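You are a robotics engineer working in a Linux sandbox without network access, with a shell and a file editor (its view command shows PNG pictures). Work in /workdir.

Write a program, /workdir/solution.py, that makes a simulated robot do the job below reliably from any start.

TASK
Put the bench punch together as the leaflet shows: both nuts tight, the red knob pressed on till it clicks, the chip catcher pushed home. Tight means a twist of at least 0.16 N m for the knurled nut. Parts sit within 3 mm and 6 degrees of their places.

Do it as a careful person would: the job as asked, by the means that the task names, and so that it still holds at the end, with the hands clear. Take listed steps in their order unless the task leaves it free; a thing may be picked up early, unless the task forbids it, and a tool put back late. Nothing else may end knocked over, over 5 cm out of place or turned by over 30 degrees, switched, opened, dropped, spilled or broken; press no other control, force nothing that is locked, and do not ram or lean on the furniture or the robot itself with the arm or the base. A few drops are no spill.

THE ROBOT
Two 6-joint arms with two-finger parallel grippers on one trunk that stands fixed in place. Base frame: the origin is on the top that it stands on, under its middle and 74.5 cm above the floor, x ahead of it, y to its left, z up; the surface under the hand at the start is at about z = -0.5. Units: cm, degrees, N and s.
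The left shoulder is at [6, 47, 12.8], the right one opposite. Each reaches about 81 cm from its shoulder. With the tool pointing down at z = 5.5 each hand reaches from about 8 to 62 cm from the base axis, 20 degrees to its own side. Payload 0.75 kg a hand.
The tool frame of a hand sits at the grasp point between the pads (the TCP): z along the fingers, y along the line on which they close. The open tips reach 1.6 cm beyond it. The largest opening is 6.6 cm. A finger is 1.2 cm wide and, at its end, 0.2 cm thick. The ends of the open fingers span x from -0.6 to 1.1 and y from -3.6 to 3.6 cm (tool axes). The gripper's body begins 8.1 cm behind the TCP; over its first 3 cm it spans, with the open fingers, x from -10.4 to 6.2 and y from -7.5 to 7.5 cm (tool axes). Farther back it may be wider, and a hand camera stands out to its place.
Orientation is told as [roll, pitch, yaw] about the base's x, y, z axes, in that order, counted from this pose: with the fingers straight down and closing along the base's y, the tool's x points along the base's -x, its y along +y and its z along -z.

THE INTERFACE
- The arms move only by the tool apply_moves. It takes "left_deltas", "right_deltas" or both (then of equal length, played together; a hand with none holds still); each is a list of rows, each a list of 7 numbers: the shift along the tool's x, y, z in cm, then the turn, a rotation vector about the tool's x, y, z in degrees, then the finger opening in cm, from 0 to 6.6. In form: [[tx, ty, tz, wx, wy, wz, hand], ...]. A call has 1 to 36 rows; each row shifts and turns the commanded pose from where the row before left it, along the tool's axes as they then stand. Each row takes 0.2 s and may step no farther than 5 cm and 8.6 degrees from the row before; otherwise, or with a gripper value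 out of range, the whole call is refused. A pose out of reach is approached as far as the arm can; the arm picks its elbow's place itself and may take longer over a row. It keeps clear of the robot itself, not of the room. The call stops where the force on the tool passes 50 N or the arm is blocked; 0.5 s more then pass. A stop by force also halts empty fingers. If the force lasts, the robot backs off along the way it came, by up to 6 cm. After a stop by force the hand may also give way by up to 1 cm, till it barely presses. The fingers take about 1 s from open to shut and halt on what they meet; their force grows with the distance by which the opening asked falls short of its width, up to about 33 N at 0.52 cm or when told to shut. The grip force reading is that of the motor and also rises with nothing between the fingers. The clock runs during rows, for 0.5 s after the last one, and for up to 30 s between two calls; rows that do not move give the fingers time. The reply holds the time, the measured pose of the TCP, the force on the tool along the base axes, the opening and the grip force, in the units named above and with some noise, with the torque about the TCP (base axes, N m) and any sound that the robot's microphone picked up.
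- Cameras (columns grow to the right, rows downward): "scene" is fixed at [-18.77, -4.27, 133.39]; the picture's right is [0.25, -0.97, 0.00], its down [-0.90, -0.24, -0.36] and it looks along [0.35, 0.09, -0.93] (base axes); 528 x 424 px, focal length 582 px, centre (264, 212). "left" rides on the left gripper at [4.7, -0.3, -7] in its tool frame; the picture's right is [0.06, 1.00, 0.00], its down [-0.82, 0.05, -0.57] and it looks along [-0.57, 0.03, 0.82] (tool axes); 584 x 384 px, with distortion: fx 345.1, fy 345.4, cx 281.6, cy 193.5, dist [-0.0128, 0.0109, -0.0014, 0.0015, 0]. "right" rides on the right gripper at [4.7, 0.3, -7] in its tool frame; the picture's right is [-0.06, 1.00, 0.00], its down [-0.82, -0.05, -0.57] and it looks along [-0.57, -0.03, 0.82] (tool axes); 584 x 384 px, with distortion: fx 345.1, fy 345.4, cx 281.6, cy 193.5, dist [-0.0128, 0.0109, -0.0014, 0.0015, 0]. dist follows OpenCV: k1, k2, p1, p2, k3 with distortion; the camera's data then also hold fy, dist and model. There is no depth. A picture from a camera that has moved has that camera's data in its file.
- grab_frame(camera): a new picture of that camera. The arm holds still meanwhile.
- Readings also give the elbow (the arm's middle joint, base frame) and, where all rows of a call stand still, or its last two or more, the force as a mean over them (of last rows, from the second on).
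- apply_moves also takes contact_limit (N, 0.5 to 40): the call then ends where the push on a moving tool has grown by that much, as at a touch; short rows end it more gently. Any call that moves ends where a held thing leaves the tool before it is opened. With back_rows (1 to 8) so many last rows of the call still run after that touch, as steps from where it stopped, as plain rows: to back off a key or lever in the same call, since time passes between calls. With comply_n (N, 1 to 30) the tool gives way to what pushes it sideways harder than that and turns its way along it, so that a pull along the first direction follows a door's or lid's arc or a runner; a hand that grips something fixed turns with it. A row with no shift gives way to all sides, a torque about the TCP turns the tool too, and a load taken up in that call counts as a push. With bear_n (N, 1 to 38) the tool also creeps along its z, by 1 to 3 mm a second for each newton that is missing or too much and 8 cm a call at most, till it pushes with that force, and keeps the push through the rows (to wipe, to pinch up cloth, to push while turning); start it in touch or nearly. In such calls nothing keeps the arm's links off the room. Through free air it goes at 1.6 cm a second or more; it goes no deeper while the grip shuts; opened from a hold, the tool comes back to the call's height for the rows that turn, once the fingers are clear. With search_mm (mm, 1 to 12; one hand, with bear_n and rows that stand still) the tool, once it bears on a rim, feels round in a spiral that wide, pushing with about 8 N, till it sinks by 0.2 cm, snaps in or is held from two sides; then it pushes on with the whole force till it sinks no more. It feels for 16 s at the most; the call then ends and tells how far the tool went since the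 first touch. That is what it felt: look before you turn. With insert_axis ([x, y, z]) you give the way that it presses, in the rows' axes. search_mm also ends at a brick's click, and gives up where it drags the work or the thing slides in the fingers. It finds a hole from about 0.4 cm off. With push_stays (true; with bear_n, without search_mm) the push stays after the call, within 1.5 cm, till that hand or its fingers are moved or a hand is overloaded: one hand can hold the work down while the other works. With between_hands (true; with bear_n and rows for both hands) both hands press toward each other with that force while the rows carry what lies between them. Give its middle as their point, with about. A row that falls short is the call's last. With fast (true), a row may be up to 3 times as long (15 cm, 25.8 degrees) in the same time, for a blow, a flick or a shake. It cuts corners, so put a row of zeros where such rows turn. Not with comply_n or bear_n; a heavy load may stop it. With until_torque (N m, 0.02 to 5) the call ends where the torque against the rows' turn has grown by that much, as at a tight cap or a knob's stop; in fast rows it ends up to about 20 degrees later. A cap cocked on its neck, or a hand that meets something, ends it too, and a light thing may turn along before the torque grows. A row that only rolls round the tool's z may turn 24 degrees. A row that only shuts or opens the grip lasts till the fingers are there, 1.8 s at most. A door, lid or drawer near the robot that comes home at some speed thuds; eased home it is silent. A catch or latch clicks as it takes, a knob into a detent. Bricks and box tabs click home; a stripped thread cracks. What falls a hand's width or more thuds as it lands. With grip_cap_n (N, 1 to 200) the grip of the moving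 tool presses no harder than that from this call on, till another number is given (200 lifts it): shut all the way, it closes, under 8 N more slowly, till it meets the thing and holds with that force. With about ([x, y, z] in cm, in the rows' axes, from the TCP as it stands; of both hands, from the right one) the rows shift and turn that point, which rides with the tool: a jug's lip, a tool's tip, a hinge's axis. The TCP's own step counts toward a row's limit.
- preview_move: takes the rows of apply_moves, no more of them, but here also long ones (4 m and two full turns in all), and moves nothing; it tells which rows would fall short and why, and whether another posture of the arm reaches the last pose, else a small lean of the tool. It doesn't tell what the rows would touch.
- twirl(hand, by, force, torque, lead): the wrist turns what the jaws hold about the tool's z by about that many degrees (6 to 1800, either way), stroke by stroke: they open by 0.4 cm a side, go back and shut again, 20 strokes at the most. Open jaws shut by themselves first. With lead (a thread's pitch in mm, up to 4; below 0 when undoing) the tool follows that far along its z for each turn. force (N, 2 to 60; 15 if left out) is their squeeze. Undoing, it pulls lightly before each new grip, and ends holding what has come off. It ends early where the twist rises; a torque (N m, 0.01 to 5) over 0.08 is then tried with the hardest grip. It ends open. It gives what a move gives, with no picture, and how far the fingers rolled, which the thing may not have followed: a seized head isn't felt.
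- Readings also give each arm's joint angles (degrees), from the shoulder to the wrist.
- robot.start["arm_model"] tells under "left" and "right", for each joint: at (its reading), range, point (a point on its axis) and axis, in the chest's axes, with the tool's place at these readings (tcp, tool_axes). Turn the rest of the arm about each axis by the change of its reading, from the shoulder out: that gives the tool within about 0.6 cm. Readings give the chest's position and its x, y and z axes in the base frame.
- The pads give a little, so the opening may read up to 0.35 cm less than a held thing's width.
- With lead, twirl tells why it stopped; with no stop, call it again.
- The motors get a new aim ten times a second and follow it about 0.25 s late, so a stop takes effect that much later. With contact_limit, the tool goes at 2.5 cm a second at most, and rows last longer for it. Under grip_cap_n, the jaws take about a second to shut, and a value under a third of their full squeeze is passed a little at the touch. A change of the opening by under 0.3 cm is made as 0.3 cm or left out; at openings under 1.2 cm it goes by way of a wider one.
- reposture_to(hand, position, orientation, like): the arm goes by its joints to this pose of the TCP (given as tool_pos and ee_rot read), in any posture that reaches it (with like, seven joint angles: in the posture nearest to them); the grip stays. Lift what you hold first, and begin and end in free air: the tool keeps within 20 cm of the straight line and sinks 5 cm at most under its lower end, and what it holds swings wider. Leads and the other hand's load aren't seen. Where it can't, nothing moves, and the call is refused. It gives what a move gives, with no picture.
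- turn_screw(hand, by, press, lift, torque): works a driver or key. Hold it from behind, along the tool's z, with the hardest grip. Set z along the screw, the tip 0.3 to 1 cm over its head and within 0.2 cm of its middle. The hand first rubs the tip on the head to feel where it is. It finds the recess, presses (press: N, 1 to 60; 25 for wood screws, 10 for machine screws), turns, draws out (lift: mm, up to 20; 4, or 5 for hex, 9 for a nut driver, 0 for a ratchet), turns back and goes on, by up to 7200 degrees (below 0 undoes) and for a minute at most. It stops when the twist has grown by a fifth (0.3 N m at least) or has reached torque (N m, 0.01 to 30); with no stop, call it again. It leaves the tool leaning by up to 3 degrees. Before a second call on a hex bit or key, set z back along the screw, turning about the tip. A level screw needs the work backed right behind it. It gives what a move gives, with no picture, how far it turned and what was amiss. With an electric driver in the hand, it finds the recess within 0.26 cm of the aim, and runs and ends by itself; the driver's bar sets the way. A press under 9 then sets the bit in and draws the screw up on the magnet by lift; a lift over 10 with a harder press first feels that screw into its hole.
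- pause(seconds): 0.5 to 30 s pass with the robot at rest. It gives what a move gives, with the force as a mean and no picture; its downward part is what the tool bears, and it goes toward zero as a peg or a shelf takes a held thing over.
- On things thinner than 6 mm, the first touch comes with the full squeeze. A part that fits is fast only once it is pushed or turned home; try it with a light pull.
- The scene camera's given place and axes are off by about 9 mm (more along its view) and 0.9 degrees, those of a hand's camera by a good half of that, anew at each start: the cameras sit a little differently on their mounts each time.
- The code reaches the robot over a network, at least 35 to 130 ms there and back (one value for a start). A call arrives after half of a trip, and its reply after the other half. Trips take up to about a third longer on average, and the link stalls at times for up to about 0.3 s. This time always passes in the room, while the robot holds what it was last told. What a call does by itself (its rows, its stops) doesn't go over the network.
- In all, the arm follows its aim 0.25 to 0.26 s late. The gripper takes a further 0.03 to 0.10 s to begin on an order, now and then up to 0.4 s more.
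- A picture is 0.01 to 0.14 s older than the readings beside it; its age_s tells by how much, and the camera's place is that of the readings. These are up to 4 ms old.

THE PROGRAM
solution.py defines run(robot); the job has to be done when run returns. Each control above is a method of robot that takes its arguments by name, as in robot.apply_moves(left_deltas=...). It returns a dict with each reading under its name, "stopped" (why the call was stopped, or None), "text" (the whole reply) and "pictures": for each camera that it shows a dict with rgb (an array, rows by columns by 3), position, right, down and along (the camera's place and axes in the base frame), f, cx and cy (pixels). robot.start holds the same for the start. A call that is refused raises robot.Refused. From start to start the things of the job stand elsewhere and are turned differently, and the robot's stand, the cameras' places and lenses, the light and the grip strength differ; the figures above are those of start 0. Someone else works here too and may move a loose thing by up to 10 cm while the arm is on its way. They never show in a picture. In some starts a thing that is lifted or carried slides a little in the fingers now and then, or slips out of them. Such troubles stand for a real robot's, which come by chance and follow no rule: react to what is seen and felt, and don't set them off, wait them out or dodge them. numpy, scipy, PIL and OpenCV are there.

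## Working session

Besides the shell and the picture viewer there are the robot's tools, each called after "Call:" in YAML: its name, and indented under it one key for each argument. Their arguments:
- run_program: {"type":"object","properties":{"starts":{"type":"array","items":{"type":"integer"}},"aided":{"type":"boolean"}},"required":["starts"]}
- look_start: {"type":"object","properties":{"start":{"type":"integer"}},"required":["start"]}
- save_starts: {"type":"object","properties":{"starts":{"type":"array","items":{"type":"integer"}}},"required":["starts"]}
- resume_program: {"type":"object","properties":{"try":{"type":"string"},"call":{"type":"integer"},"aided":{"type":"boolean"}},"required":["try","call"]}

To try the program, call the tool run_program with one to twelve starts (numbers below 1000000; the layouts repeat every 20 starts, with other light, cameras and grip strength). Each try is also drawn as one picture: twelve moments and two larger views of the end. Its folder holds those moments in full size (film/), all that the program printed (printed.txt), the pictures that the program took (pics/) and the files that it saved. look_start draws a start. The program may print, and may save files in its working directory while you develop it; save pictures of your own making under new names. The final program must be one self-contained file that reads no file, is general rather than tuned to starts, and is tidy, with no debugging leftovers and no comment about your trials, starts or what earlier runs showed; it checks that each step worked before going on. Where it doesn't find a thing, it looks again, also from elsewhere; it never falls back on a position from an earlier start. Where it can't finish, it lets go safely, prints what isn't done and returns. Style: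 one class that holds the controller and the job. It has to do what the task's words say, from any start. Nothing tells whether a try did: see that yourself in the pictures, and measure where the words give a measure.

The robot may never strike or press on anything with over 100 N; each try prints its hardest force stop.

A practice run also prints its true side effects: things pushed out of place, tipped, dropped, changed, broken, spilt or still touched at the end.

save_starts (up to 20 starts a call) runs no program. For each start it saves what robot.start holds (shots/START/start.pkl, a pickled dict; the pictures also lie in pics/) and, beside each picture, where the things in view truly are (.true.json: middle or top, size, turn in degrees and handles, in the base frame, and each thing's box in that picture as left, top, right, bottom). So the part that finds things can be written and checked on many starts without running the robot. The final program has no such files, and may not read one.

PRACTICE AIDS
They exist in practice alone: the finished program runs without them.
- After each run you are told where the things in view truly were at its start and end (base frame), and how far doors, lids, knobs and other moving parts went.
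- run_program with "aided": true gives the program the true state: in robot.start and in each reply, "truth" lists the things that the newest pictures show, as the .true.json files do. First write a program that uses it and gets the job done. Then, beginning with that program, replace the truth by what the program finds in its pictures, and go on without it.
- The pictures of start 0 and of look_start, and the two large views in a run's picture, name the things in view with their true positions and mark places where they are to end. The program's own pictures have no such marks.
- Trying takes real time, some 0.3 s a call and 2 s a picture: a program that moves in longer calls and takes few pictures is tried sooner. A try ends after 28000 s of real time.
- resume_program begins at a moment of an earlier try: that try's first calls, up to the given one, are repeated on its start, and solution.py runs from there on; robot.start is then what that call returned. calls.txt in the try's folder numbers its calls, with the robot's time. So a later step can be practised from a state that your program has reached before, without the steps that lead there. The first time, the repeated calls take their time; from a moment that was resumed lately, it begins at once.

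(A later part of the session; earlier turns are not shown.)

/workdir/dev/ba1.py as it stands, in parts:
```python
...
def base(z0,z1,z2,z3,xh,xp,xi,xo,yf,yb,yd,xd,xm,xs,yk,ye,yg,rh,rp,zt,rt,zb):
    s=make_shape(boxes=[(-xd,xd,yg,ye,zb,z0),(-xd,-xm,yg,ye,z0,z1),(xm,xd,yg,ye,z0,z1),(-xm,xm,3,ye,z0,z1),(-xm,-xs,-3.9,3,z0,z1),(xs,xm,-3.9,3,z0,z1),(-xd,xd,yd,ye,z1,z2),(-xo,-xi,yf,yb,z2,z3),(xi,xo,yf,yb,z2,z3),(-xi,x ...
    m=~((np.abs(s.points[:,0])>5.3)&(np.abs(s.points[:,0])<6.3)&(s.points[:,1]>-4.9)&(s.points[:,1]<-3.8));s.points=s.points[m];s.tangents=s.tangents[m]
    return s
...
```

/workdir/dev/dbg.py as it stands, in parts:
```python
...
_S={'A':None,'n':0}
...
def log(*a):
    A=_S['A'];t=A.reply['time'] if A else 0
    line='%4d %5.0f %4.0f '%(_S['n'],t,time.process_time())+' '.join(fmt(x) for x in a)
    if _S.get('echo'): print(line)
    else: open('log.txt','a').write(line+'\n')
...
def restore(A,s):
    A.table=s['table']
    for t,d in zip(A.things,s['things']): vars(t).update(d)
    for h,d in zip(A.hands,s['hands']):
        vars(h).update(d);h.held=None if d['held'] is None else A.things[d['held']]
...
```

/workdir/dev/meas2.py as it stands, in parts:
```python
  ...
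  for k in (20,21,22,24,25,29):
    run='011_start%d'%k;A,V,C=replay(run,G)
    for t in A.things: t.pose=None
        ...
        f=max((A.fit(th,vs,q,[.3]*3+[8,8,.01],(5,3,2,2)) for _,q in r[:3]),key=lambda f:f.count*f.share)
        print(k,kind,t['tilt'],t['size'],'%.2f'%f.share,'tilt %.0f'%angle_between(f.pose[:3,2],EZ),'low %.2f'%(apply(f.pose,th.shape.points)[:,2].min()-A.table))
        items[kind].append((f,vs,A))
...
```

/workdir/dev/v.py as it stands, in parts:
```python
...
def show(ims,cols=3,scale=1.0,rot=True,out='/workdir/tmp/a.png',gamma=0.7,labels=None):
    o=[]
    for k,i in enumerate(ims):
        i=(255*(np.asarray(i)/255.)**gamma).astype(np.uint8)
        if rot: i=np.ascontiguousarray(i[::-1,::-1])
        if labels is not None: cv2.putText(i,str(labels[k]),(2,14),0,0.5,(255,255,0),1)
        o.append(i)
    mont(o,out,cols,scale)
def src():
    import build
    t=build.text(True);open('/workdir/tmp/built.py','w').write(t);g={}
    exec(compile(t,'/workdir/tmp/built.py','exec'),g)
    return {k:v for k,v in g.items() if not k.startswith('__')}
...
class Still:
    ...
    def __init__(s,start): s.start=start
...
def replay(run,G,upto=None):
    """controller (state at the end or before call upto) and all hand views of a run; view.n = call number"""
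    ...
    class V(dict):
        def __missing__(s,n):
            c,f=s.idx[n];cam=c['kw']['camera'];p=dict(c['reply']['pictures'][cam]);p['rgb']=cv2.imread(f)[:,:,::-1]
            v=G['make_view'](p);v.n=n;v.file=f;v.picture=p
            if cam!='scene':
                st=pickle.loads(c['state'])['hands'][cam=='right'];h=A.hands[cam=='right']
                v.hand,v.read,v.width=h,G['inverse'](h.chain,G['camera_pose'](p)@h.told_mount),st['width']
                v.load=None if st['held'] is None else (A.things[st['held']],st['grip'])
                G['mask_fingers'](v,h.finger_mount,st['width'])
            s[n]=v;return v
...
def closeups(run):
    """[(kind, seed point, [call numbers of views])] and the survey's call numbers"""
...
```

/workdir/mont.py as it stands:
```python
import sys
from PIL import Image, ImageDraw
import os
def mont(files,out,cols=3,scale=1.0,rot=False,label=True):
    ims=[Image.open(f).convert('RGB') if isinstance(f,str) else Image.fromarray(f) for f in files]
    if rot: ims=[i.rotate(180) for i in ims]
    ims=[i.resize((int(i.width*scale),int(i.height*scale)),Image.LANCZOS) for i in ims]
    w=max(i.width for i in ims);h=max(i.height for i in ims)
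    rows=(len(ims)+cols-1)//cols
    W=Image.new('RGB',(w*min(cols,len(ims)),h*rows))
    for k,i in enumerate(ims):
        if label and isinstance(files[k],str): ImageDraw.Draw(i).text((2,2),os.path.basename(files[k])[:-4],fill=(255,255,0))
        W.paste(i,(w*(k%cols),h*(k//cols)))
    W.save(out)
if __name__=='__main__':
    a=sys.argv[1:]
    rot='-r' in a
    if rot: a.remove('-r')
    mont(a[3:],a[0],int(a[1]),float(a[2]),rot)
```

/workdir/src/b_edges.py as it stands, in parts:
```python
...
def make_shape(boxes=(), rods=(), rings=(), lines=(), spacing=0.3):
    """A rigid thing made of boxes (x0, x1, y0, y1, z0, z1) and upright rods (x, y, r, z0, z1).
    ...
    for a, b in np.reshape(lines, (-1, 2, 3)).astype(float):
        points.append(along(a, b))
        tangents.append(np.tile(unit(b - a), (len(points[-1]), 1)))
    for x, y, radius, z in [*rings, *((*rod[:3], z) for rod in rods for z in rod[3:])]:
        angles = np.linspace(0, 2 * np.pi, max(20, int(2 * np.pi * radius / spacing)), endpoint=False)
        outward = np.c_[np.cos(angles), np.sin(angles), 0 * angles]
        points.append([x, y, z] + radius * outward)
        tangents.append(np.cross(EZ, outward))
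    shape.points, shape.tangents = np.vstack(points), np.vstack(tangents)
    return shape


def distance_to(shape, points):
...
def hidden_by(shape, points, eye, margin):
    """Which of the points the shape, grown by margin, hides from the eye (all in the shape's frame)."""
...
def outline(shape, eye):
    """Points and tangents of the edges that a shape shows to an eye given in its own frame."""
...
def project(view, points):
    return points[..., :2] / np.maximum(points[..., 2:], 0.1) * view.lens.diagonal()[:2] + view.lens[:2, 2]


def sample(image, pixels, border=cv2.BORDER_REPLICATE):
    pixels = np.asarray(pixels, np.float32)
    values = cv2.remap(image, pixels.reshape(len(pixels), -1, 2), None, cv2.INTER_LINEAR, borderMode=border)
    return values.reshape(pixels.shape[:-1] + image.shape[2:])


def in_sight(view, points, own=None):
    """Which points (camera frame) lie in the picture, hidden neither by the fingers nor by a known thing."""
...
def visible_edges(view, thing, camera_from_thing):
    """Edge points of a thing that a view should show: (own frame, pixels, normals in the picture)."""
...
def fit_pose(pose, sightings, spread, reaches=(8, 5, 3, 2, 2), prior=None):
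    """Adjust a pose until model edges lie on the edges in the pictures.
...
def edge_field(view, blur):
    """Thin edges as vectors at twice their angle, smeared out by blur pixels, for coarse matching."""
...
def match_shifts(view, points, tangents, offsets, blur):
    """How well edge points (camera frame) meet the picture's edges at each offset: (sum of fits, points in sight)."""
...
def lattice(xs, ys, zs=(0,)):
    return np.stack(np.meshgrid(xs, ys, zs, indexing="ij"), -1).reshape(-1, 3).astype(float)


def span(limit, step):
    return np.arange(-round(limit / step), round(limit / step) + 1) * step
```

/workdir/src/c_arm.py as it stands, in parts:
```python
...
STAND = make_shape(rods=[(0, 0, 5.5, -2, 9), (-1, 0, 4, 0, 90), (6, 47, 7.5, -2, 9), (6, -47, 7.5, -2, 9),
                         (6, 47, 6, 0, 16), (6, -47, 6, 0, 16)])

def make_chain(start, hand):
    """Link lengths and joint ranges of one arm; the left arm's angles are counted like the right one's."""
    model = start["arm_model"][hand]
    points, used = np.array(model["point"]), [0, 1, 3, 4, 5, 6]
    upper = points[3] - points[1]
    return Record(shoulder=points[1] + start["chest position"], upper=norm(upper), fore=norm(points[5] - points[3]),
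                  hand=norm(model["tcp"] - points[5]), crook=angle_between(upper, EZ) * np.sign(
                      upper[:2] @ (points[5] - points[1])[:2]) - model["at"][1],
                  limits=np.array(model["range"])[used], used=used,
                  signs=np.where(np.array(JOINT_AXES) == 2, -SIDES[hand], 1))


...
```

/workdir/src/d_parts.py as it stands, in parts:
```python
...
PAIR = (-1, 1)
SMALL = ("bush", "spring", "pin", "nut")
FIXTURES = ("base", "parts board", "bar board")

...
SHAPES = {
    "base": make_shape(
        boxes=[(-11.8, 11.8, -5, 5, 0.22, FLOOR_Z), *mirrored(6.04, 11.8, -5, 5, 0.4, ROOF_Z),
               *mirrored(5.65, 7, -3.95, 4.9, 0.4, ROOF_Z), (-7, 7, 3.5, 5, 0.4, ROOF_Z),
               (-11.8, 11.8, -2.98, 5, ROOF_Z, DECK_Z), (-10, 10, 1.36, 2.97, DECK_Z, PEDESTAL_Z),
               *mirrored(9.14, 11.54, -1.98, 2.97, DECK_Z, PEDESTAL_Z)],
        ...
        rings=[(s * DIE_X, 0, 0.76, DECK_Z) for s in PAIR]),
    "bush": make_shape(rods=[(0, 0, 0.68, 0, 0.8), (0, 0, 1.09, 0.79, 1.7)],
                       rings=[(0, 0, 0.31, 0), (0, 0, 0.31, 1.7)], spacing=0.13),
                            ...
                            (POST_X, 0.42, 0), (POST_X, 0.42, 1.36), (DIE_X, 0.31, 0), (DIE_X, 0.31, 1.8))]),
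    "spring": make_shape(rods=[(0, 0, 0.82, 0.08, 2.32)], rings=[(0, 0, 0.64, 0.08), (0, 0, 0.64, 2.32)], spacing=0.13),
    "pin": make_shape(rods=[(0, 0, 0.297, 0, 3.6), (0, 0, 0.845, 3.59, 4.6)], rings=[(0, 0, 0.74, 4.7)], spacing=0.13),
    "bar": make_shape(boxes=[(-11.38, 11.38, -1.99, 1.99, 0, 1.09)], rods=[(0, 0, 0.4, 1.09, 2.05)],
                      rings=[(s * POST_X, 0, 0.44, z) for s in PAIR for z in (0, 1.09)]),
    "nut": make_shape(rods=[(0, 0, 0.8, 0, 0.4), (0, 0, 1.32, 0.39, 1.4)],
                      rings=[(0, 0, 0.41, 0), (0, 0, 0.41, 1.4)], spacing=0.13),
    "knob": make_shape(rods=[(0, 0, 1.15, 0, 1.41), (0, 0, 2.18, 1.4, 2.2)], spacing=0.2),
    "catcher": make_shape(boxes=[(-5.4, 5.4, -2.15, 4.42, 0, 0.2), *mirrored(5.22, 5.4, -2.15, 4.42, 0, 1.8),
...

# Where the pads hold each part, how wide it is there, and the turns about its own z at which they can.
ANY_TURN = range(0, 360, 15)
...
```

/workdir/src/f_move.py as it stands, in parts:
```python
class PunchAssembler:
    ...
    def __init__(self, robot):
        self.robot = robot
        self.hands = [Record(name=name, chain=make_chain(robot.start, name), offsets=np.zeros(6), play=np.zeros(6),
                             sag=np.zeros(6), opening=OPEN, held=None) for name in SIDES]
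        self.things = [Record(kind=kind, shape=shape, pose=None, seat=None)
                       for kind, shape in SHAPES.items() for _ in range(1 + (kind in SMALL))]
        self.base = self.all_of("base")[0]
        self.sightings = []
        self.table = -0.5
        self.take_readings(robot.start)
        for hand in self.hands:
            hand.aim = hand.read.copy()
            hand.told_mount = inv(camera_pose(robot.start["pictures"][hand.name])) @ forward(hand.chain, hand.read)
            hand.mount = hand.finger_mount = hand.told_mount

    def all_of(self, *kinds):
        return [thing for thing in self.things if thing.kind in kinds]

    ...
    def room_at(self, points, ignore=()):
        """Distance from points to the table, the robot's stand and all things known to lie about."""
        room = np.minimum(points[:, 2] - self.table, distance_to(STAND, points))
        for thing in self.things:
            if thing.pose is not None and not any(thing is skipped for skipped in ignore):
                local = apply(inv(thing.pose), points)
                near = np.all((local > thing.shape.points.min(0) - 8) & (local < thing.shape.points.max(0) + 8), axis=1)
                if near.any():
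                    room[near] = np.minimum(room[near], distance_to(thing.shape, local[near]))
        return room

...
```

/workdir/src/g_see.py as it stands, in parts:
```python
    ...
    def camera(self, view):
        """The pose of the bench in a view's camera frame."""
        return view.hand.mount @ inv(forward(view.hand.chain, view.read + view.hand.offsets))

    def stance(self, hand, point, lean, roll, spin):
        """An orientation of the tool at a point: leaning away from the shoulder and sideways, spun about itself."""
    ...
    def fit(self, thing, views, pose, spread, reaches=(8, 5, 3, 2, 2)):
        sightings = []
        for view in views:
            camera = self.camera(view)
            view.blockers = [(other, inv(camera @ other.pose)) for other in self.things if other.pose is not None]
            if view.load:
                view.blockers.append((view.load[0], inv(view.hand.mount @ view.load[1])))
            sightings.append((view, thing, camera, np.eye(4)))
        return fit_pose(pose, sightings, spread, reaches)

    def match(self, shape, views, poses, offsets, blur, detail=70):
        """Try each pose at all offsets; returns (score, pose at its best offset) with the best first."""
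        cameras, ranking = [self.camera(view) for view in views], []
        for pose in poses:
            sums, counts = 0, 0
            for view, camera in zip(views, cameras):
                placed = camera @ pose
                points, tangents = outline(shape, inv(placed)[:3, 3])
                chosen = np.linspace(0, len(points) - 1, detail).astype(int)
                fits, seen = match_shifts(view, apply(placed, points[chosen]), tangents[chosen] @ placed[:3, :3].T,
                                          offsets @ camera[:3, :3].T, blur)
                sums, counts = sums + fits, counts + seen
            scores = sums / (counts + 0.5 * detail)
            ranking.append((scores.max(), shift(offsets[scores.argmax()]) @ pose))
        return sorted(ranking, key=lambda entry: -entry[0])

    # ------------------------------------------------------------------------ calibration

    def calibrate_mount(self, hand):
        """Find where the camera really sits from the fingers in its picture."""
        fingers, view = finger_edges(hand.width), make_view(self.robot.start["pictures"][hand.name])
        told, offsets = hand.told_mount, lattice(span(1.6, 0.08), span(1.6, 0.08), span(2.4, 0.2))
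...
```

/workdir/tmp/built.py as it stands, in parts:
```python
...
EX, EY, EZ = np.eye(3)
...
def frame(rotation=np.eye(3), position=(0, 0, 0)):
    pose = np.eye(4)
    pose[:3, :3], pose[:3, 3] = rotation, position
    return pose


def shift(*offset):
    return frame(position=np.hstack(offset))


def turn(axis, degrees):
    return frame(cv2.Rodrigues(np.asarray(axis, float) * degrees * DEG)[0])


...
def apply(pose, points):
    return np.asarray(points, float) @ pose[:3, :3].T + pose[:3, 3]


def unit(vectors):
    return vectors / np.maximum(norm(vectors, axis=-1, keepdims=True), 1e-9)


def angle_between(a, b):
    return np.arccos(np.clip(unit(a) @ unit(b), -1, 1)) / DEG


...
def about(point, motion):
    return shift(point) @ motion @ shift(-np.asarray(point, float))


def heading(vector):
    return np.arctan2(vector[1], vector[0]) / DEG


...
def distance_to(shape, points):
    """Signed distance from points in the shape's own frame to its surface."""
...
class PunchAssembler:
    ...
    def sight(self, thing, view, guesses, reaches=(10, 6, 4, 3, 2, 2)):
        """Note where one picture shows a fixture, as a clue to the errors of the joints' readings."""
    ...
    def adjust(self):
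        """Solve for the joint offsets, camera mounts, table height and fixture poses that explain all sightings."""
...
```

View /workdir/tmp/a.png

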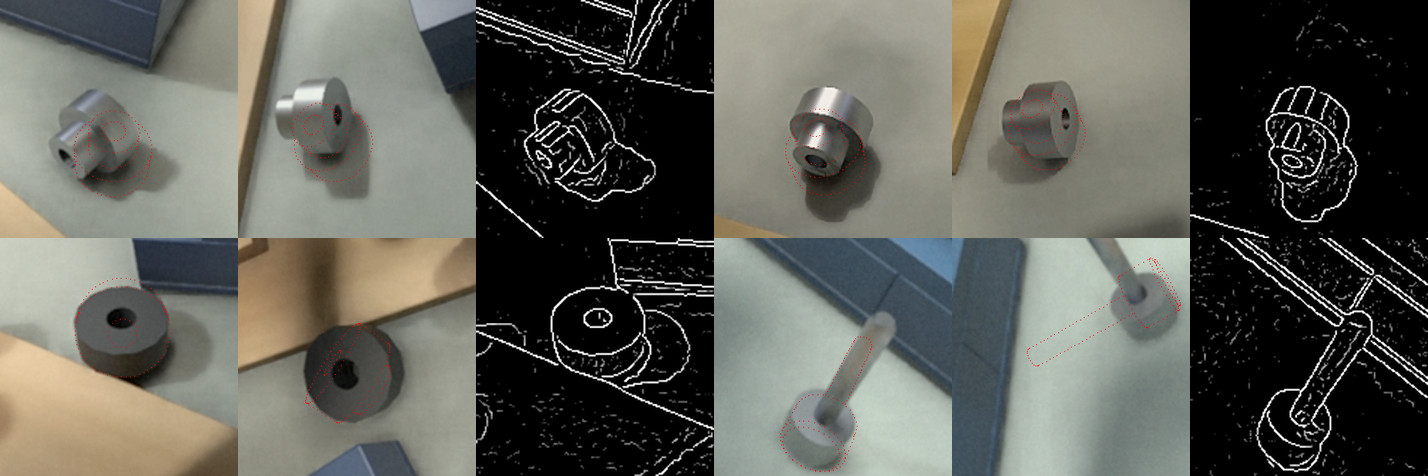

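```bash
cd /workdir && python3 - <<'E'
s=open('src/d_parts.py').read()
s=s.replace('''SMALL = ("bush", "spring", "pin", "nut")
FIXTURES = ("base", "parts board", "bar board")''','''ROUND = ("bush", "spring", "pin", "nut", "knob")
FLAT = ("bar", "guide", "catcher")
BOARDS = ("parts board", "bar board")
FIXTURES = ("base", *BOARDS)''')
s=s.replace('rods=[(0, 0, 0.68, 0, 0.8), (0, 0, 1.09, 0.79, 1.7)]','rods=[(0, 0, 0.67, 0, 0.82), (0, 0, 1.1, 0.8, 1.7)]')
s=s.replace('''make_shape(rods=[(0, 0, 0.82, 0.08, 2.32)], rings=[(0, 0, 0.64, 0.08), (0, 0, 0.64, 2.32)], spacing=0.13)''',
'''make_shape(rods=[(0, 0, 0.82, 0.08, 2.32)], rings=[(0, 0, 0.64, 0.08), (0, 0, 0.64, 2.32)], spacing=0.13)''')
s=s.replace('rods=[(0, 0, 0.297, 0, 3.6), (0, 0, 0.845, 3.59, 4.6)], rings=[(0, 0, 0.74, 4.7)]','rods=[(0, 0, 0.3, 0.08, 3.62), (0, 0, 0.85, 3.6, 4.6)], rings=[(0, 0, 0.75, 4.7)]')
s=s.replace('rods=[(0, 0, 0.8, 0, 0.4), (0, 0, 1.32, 0.39, 1.4)]','rods=[(0, 0, 0.81, 0, 0.42), (0, 0, 1.34, 0.4, 1.4)]').replace('(0, 0, 0.41, 0), (0, 0, 0.41, 1.4)','(0, 0, 0.43, 0), (0, 0, 0.43, 1.4)')
s=s.replace('rods=[(0, 0, 1.15, 0, 1.41), (0, 0, 2.18, 1.4, 2.2)], spacing=0.2','rods=[(0, 0, 1.11, 0, 1.35), (0, 0, 2.17, 1.33, 2.18)], spacing=0.2')
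s=s.replace('''# Where the pads hold''','''# The ways in which a round part may come to rest: its tilt, and in how many directions that is tried.
RESTS = {
    "bush": ((0, 1), (30, 6), (62, 12), (90, 12), (120, 12), (150, 6), (180, 1)),
    "spring": ((0, 1), (30, 6), (62, 12), (90, 13)),
    "pin": ((0, 1), (66, 24), (82, 24), (97, 24), (180, 1)),
    "nut": ((0, 1), (25, 6), (50, 12), (90, 12), (125, 12), (155, 6), (180, 1)),
    "knob": ((0, 1), (28, 8), (54, 14), (90, 14), (150, 8), (180, 1)),
}

# Where the pads hold''')
open('src/d_parts.py','w').write(s)
s=open('src/c_arm.py').read()
a=s.index('STAND = ');b=s.index('\n\n\ndef make_chain')
s=s[:a]+'''STAND = make_shape(boxes=[(-14, 17, y - 10.5, y + 10.5, -2, 0) for y in (-47, 47)],
                   rods=[(0, 0, 5.8, -2, 3), (0, 0, 2.5, 0, 90),
                         *((6, y, radius, 0, top) for y in (-47, 47) for radius, top in ((10.3, 0.7), (6.2, 16)))])'''+s[b:]
open('src/c_arm.py','w').write(s)
s=open('src/b_edges.py').read()
s=s.replace('''    shape.points, shape.tangents = np.vstack(points), np.vstack(tangents)
''','''    shape.points, shape.tangents = np.vstack(points), np.vstack(tangents)
    shape.low, shape.high = shape.points.min(0), shape.points.max(0)
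    shape.middle = (shape.low + shape.high) / 2
''')
open('src/b_edges.py','w').write(s)
s=open('src/f_move.py').read()
s=s.replace('''        self.things = [Record(kind=kind, shape=shape, pose=None, seat=None)
                       for kind, shape in SHAPES.items() for _ in range(1 + (kind in SMALL))]
''','''        self.things = [make_thing(kind) for kind in SHAPES if kind not in ROUND]
''').replace("thing.shape.points.min(0)","thing.shape.low").replace("thing.shape.points.max(0)","thing.shape.high")
open('src/f_move.py','w').write(s)
open('src/d_parts.py','a').write('''

def make_thing(kind, pose=None):
    return Record(kind=kind, shape=SHAPES[kind], pose=pose, seat=None)


def middle_of(thing):
    return apply(thing.pose, thing.shape.middle)


def resting(shape, attitude):
    """A shape in an attitude, with its middle over the origin and its lowest point at z = 0."""
    x, y, _ = apply(attitude, shape.middle)
    return shift(-x, -y, -apply(attitude, shape.points)[:, 2].min()) @ attitude
''')
s=open('src/g_see.py').read()
a=s.index('    def match(');b=s.index('    # ------------------------------------------------------------------------ calibration')
s=s[:a]+'''    def match(self, shape, views, poses, offsets, blur, detail=70):
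        """Try each pose at all offsets; returns (score, pose at its best offset) with the best first."""
        cameras, ranking = [self.camera(view) for view in views], []
        for pose in poses:
            sums, counts = np.zeros((2, len(offsets)))
            for view, camera in zip(views, cameras):
                placed, steps = camera @ pose, offsets @ camera[:3, :3].T
                middles = apply(placed, shape.middle) + steps
                ahead = np.all(np.abs(middles[:, :2]) < middles[:, 2:] * [1.0, 0.75], axis=1)
                if ahead.any():
                    points, tangents = outline(shape, apply(inv(placed), -steps[ahead].mean(0)))
                    chosen = np.linspace(0, len(points) - 1, detail).astype(int)
                    fits, seen = match_shifts(view, apply(placed, points[chosen]), tangents[chosen] @ placed[:3, :3].T,
                                              steps[ahead], blur)
                    sums[ahead] += fits
                    counts[ahead] += seen
            scores = sums / (counts + 0.5 * detail * np.sqrt(len(views)))
            ranking.append((scores.max(), shift(offsets[scores.argmax()]) @ pose))
        return sorted(ranking, key=lambda entry: -entry[0])

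'''+s[b:]
s=s.replace('''        """The pose of the bench in a view's camera frame."""
''','''        """The pose of the bench in a view's camera frame."""
        if view.hand is None:
            return view.fixed
''')
s=s.replace('''        return fit_pose(pose, sightings, spread, reaches)
''','''        found = fit_pose(pose, sightings, spread, reaches)
        found.merit = found.count * (1 - 0.4 / max(found.share, 0.01)) * thing.shape.spacing
        return found
''')
s+='''
    # ------------------------------------------------------------------------ finding things

    def floor_at(self, points):
        """The height of what lies under each point: the table, a board, the base or a flat part."""
        heights = np.full(len(points), self.table)
        for thing in self.all_of(*FIXTURES, *FLAT):
            if thing.pose is not None:
                local = apply(inv(thing.pose), np.c_[points[:, :2], heights])[:, :2]
                for box in thing.shape.boxes:
                    inside = np.all((local > box[:2, 0]) & (local < box[:2, 1]), axis=1)
                    top = local @ thing.pose[2, :2] + thing.pose[2, 2] * box[2, 1] + thing.pose[2, 3]
                    heights = np.where(inside, np.maximum(heights, top), heights)
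        return heights

    def views_of(self, point, views, most):
        """The views that show a point best: near, and with its surroundings in the picture."""
        ranking = []
        for view in views:
            local = apply(self.camera(view), point + lattice(span(1.5, 1.5), span(1.5, 1.5)))
            view.blockers = [(thing, inv(self.camera(view) @ thing.pose))
                             for thing in self.all_of("base", "leaflet") if thing.pose is not None]
            ranking.append((in_sight(view, local).mean() ** 2 / norm(local[4]), view))
        return [view for worth, view in sorted(ranking, key=lambda entry: -entry[0])[:most] if worth > 0.008]

    def warmth(self, thing, views, pose):
        """How much redder than blue the top of a thing would be at a pose: near 1 for yellow and red, 0 for grey."""
        low, high = thing.shape.low * 0.6, thing.shape.high * 0.6
        points = lattice(np.linspace(low[0], high[0], 7), np.linspace(low[1], high[1], 3), [high[2]])
        colours = [np.ones((1, 3))]
        for view in views:
            local = apply(self.camera(view) @ pose, points)
            colours.append(sample(view.rgb, project(view, local))[in_sight(view, local, thing)])
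        red, _, blue = np.vstack(colours).T
        return np.median((red - blue) / (red + 10))

    def find_flat(self, thing, views):
        """Search the views for a board or a flat part, at any place and turned any way."""
        thing.pose, board = None, thing.kind in BOARDS
        turns = range(0, 180 if thing.kind in ("bar", "guide") else 360, 4)
        offsets = lattice(np.arange(8, 58, 0.7), span(56, 0.7), self.table + np.array([0] if board else [0.5, 1.6]))
        near, fits = lattice(span(0.9, 0.3), span(0.9, 0.3), span(0 if board else 0.9, 0.3)), []
        for _, pose in self.match(thing.shape, views, [turn(EZ, yaw) for yaw in turns], offsets, 4, 80)[:5]:
            rolls = [pose @ about(thing.shape.middle, turn(EX, roll)) for roll in span(0 if board else 30, 10)]
            pose = self.match(thing.shape, views, rolls, near, 3, 160)[0][1]
            fits.append(self.fit(thing, views, pose, [1] * 3 + [0.2 if board else 6] * 2 + [4]))
            if thing.kind == "bar":
                fits[-1].merit *= self.warmth(thing, views, fits[-1].pose) > 0.4
        best = max(fits, key=lambda fit: fit.merit)
        log("flat", thing.kind, best.share, best.merit, best.pose[:3, 3], self.warmth(thing, views, best.pose))  #dbg
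        if best.merit > 8:
            thing.pose = best.pose

    def strange_edges(self, views, grid, opaque):
        """How thick the edges that no known thing explains lie around each point; opaque things explain all on them."""
        votes, counts = np.zeros((2, len(grid)))
        known = [thing for thing in self.things if thing.pose is not None]
        for view in views:
            camera = self.camera(view)
            edge_field(view, 3)
            edges = norm(np.float32(view.fields[0]), axis=2) ** 2 / 1e4
            view.blockers = []
            for thing in known:
                for pixel in visible_edges(view, thing, camera @ thing.pose)[1]:
                    cv2.circle(edges, np.round(pixel).astype(int).tolist(), 5, 0, -1)
            rows, columns = np.nonzero(edges)
            rays = np.c_[columns, rows, np.ones(len(rows))] @ inv(view.lens).T * 90
            solids = [(STAND, np.eye(4))] + [(thing.shape, thing.pose) for thing in known if thing.kind in opaque]
            for shape, pose in solids:
                back = inv(camera @ pose)
                covered = hidden_by(shape, apply(back, rays), back[:3, 3], 0.35)
                edges[rows[covered], columns[covered]] = 0
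            local = apply(camera, grid)
            view.blockers = [(thing, inv(camera @ thing.pose)) for thing in known if thing.kind in ("base", "leaflet")]
            seen = in_sight(view, local) & (norm(local, axis=1) < 45)
            thick = cv2.GaussianBlur(edges, (0, 0), 8)
            votes += seen * (sample(thick, project(view, local)) - np.median(thick)) * view.lens[0, 0] / np.maximum(local[:, 2], 20)
            counts += seen
        return votes / (counts + 0.7)

    def identify(self, views, spot, reach=1.05):
        """Which round part the views show at a spot, and how it lies; None if there is none."""
        views, fits = self.views_of(spot, views, 4), []
        if not views:
            return None
        floors = np.unique(np.round(self.floor_at(spot + lattice(span(1.6, 0.8), span(1.6, 0.8))), 1))[:3]
        offsets = lattice(spot[0] + span(reach, 0.17), spot[1] + span(reach, 0.17), floors)
        blur = 2 if norm(apply(self.camera(views[0]), spot)) > 20 else 3
        for kind, rests in RESTS.items():
            part = make_thing(kind)
            poses = [resting(part.shape, turn(EZ, 360 * i / count) @ turn(EY, tilt)) for tilt, count in rests for i in range(count)]
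            for _, pose in self.match(part.shape, views, poses, offsets, blur, 48)[:4]:
                fits.append(self.fit(part, views, pose, [0.5] * 3 + [10, 10, 0.01], (6, 4, 3, 2, 2)))
                fits[-1].kind = kind
        fits.sort(key=lambda fit: -fit.merit)
        dbg.fits = fits  #dbg
        return fits[0]
'''
open('src/g_see.py','w').write(s)
E
cd dev; cat > t_id.py <<'E'
from v import *
import dbg,time
G=src();globals().update(G);ims=[];lab=[]
for k in map(int,sys.argv[1:]):
    run='011_start%d'%k;A,V,C=replay(run,G)
    for t in A.things:
        if t.kind in ROUND: t.pose=None
    for kind,p,ns in closeups(run)[0]:
        if kind not in ROUND: continue
        t0=time.time();f=A.identify([V[n] for n in ns],p,1.5)
        if f is None: continue
        o=[x for x in dbg.fits if x.kind!=f.kind or (f.kind!='spring' and angle_between(x.pose[:3,2],f.pose[:3,2])>25)][0]
        d=lambda f:'%-6s %3.0f s%.2f m%4.1f'%(f.kind,angle_between(f.pose[:3,2],EZ),f.share,f.merit)
        print(k,'%-6s'%kind,'->',d(f),'low %.2f'%(apply(f.pose,SHAPES[f.kind].points)[:,2].min()-A.table),'|',d(o),'%.1fs'%(time.time()-t0),'' if kind==f.kind else '<<<')
E
python3 - <<'E'
s=open('/workdir/dev/dbg.py').read()
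s=s.replace("    for t,d in zip(A.things,s['things']): vars(t).update(d)\n","    mk=type(A).__init__.__globals__['make_thing'];A.things=[mk(d['kind']) for d in s['things']];A.base=A.all_of('base')[0]\n    for t,d in zip(A.things,s['things']): vars(t).update(d)\n")
open('/workdir/dev/dbg.py','w').write(s)
s=open('/workdir/dev/v.py').read()
s=s.replace("v.picture=p\n","v.picture=p;v.hand=None;v.load=None;v.fixed=np.linalg.inv(G['camera_pose'](p))\n")
open('/workdir/dev/v.py','w').write(s)
E
python3 t_id.py 20 21 22 25 29
```

```text
20 bush   -> bush     0 s0.94 m16.6 low 0.82 | bush    62 s0.47 m 2.2 0.9s 
20 bush   -> bush     5 s0.98 m15.9 low 0.89 | bush    36 s0.58 m 4.9 0.8s 
20 spring -> spring   0 s0.72 m 8.3 low 0.73 | bush   152 s0.51 m 4.1 0.7s 
20 spring -> spring   1 s0.38 m-0.7 low 0.07 | nut     87 s0.28 m-4.4 0.7s 
20 pin    -> pin      1 s0.91 m22.1 low 0.90 | spring  59 s0.45 m 1.5 0.8s 
20 pin    -> pin      0 s0.85 m16.6 low 0.98 | nut     11 s0.44 m 1.1 0.8s 
20 nut    -> nut      1 s0.90 m17.0 low -0.05 | nut    179 s0.57 m 7.8 0.8s 
20 nut    -> nut     50 s0.85 m16.3 low -0.05 | nut    130 s0.59 m 8.2 0.9s 
20 knob   -> knob     1 s0.95 m24.1 low 0.83 | knob    26 s0.43 m 1.4 0.7s 
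21 bush   -> bush    90 s0.78 m13.9 low -0.10 | spring  67 s0.47 m 2.1 0.8s 
21 bush   -> bush     1 s0.94 m11.0 low 0.74 | nut     18 s0.45 m 1.1 0.8s 
21 spring -> spring   0 s0.69 m 9.4 low 0.84 | bush     1 s0.51 m 3.6 0.7s 
21 spring -> spring  86 s0.70 m 9.6 low -0.05 | pin     83 s0.52 m 3.8 0.7s 
21 pin    -> pin      0 s0.94 m21.2 low 0.82 | spring  62 s0.44 m 1.3 0.8s 
21 pin    -> pin      0 s0.95 m24.0 low 0.86 | bush    78 s0.47 m 2.2 0.8s 
21 nut    -> nut      2 s0.76 m12.2 low 0.72 | nut     47 s0.43 m 1.1 0.8s 
21 nut    -> nut      1 s0.90 m16.9 low 0.74 | spring  90 s0.49 m 2.9 0.8s 
21 knob   -> knob     1 s0.88 m20.8 low 0.87 | nut     51 s0.55 m 5.2 0.7s 
22 bush   -> bush     0 s0.92 m15.8 low 0.86 | bush    33 s0.54 m 4.1 0.8s 
22 bush   -> bush    90 s0.88 m17.6 low -0.04 | spring  57 s0.45 m 1.5 0.7s 
22 spring -> spring   1 s0.75 m11.4 low 0.84 | pin     65 s0.51 m 4.3 0.8s 
22 spring -> spring   1 s0.79 m12.5 low 1.01 | bush   144 s0.50 m 3.6 0.7s 
22 pin    -> pin      1 s0.91 m22.1 low 0.97 | pin    180 s0.47 m 2.2 0.8s 
22 pin    -> pin      1 s0.87 m20.1 low 0.96 | spring  90 s0.45 m 1.5 0.7s 
22 nut    -> nut     12 s0.92 m17.6 low 0.03 | spring  93 s0.38 m-0.6 0.9s 
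22 nut    -> nut     44 s0.90 m18.3 low 0.05 | nut    128 s0.41 m 0.5 0.9s 
22 knob   -> knob     1 s0.80 m18.1 low 0.90 | nut     51 s0.40 m-0.2 0.8s 
25 bush   -> bush    89 s0.93 m19.4 low -0.07 | bush   126 s0.48 m 3.0 0.7s 
25 bush   -> bush     0 s0.98 m17.0 low 0.82 | bush    30 s0.47 m 2.1 0.8s 
25 spring -> spring   1 s0.73 m10.6 low 0.89 | pin     66 s0.55 m 6.3 0.9s 
25 spring -> spring   1 s0.68 m 8.9 low 0.87 | bush   151 s0.57 m 6.7 0.7s 
25 pin    -> pin      1 s0.93 m23.0 low 0.90 | spring  90 s0.51 m 3.4 0.8s 
25 pin    -> pin      1 s0.93 m15.4 low 0.90 | nut     89 s0.67 m 6.3 0.8s 
25 nut    -> nut      0 s0.91 m17.2 low 0.89 | spring  92 s0.46 m 1.8 0.7s 
25 nut    -> nut     90 s0.88 m18.5 low -0.13 | spring  59 s0.44 m 1.4 0.8s 
25 knob   -> knob     1 s0.88 m20.5 low 0.75 | knob    32 s0.38 m-0.7 0.7s 
29 bush   -> bush     1 s0.96 m16.4 low 0.79 | spring  92 s0.49 m 2.6 0.9s 
29 bush   -> bush     1 s0.95 m16.2 low 0.69 | bush    60 s0.45 m 1.7 0.8s 
29 spring -> spring  90 s0.65 m 8.0 low -0.02 | nut     52 s0.45 m 1.6 0.7s 
29 spring -> spring   1 s0.80 m10.7 low 0.81 | bush   146 s0.46 m 2.3 0.8s 
29 pin    -> pin      1 s0.85 m19.4 low 0.85 | spring  58 s0.38 m-0.5 0.9s 
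29 pin    -> spring  38 s0.40 m 0.2 low -0.19 | nut     52 s0.39 m-0.6 0.7s <<<
29 nut    -> nut     37 s0.85 m14.9 low 0.02 | spring  59 s0.33 m-2.0 0.9s 
29 nut    -> nut      1 s0.92 m17.7 low 0.83 | nut     50 s0.52 m 3.8 0.8s 
29 knob   -> knob     1 s0.95 m24.3 low 0.88 | knob    26 s0.52 m 5.0 0.9s 
```

```bash
cd /workdir/dev; cat > t_spr.py <<'E'
from v import *
import dbg
G=src();globals().update(G);out=[]
for k in (21,22,25,29,24):
    run='011_start%d'%k;A,V,C=replay(run,G)
    for t in A.things:
        if t.kind in ROUND: t.pose=None
    for kind,p,ns in closeups(run)[0]:
        if kind=='spring':
            f=A.identify([V[n] for n in ns],p,1.5)
            # unwrap the surface
            a,z=np.meshgrid(np.radians(np.arange(0,360,1.5)),np.arange(2.7,-.3,-.02));P=np.stack([.74*np.cos(a),.74*np.sin(a),z],-1);im=0;ws=1e-9
            for n in ns:
                v=V[n];c=A.camera(v)@f.pose;e=unit(inv(c)[:3,3]-[0,0,1.2]);w=np.maximum(np.cos(a)*e[0]+np.sin(a)*e[1],0)[...,None]**4
                im=im+w*sample(v.rgb,project(v,apply(c,P)));ws=ws+w
            out.append(np.uint8(im/ws))
for o in out:
    for z in (0,.5,1,1.5,2,2.5): o[int((2.7-z)/.02),:12]=(255,0,0)
show(out,5,1.15,rot=False,gamma=.5)
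E
python3 t_spr.py
```

```text
(no output)
```

View /workdir/tmp/a.png

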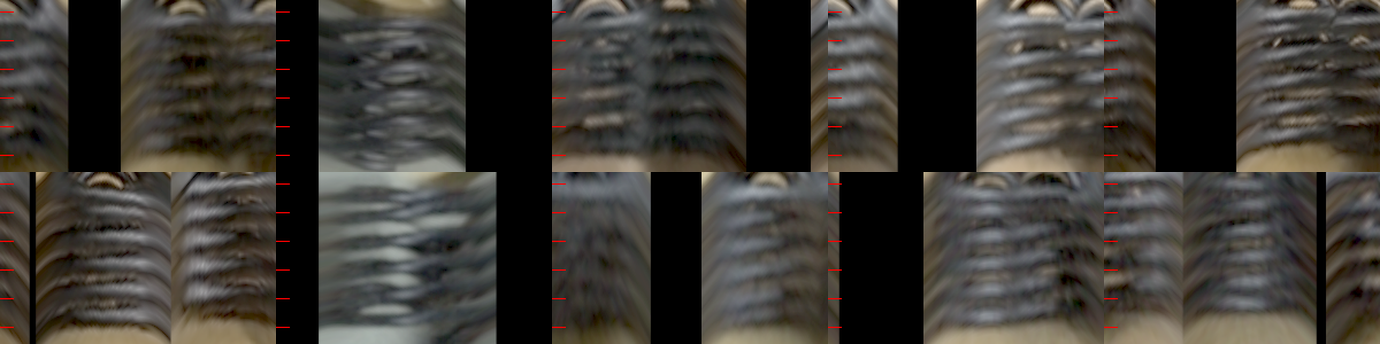

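```bash
cd /workdir/dev; cat > t_sur.py <<'E'
from v import *
import dbg,time
G=src();globals().update(G);ims=[]
for k in map(int,sys.argv[1:]):
    run='011_start%d'%k;A,V,C=replay(run,G);cl,sv,sc=closeups(run);views=[V[n] for n in sv];old={t.kind:t.pose for t in A.things}
    A.things=[t for t in A.things if t.kind not in ROUND]
    for t in A.all_of(*FLAT,*BOARDS): t.pose=None
    dbg._S['echo']=False;t0=time.time()
    for v in views: A.sight(A.base,v,[A.base.pose])
    dbg._S['echo']=True
    for t in A.all_of(*BOARDS): A.find_flat(t,views)
    dbg._S['echo']=False
    for it in range(2):
        for t in A.all_of(*BOARDS):
            t.pose=shift(t.pose[:2,3],A.table)@turn(EZ,heading(t.pose[:3,0]))
            for v in views: A.sight(t,v,[t.pose],(10,6,4,3,2,2) if it==0 else (4,3,2))
        A.adjust()
    print('sightings',[(s.thing.kind[:3]+s.view.hand.name[0]+'%.0f'%s.error) for s in A.sightings if s.error>3],len(A.sightings))
    dbg._S['echo']=True
    for kind in FLAT: A.find_flat(A.all_of(kind)[0],views);print('     true',old[kind][:3,3])
    t1=time.time()
    grid=lattice(np.arange(2,60,.4),span(58,.4));grid[:,2]=A.floor_at(grid)+.9
    votes=A.strange_edges(views,grid,('base','leaflet',*FLAT));im=np.uint8(np.clip(votes.reshape(145,-1)*200,0,255));ims.append(np.dstack([im]*3))
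    for i in range(14):
        s=grid[votes.argmax()];f=A.identify(views,s);w=votes.max();votes[norm((grid-s)[:,:2],axis=1)<1.6]=0
        if f is None: continue
        ok=f.merit>10
        print('   %.2f'%w,s[:2],'%-6s %3.0f s%.2f m%4.1f'%(f.kind,angle_between(f.pose[:3,2],EZ),f.share,f.merit),'d%.1f'%norm((apply(f.pose,SHAPES[f.kind].middle)-s)[:2]),'| %s %.1f'%[(x.kind,x.merit) for x in dbg.fits if x.kind!=f.kind][0])
        if ok: A.things.append(make_thing(f.kind,f.pose));votes[distance_to(SHAPES[f.kind],apply(inv(f.pose),grid))<1]=0
    print(k,'time',t1-t0,time.time()-t1)
show(ims,2,2.3,gamma=1)
E
python3 t_sur.py 20 31
```

```text
   0     0   24 flat parts board 0.77 778.42 [35.18 -20.83 -0.45] 0.42
   0     0   44 flat bar board 0.64 319.26 [36.06 34.81 -0.51] 0.43
sightings ['basl5', 'basl6', 'basl4', 'barr4', 'barr3', 'barr12', 'barr3'] 52
   0     0   63 flat bar 0.83 243.36 [38.25 34.93 1.30] 0.77
     true [37.999 34.986  1.315]
   0     0   80 flat guide 0.81 232.20 [45.87 35.22 1.17] 0.00
     true [45.599 35.386  1.315]
   0     0  114 flat catcher 0.69 82.50 [27.28 45.91 0.29] -0.11
     true [26.999 45.886  0.315]Traceback (most recent call last):
  File "/workdir/dev/t_sur.py", line 23, in <module>
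    votes=A.strange_edges(views,grid,('base','leaflet',*FLAT));im=np.uint8(np.clip(votes.reshape(145,-1)*200,0,255));ims.append(np.dstack([im]*3))
  File "/workdir/tmp/built.py", line 949, in strange_edges
    seen = in_sight(view, local) & (norm(local, axis=1) < 45)
           ~~~~~~~~^^^^^^^^^^^^^
  File "/workdir/tmp/built.py", line 204, in in_sight
    seen &= sample(view.free, project(view, points), cv2.BORDER_CONSTANT) > 0
            ~~~~~~^^^^^^^^^^^^^^^^^^^^^^^^^^^^^^^^^^^^^^^^^^^^^^^^^^^^^^^
  File "/workdir/tmp/built.py", line 196, in sample
    values = cv2.remap(image, pixels.reshape(len(pixels), -1, 2), None, cv2.INTER_LINEAR, borderMode=border)
cv2.error: OpenCV(4.12.0) /io/opencv/modules/imgproc/src/imgwarp.cpp:1713: error: (-215:Assertion failed) dst.cols < SHRT_MAX && dst.rows < SHRT_MAX && src.cols < SHRT_MAX && src.rows < SHRT_MAX in function 'remap'
```

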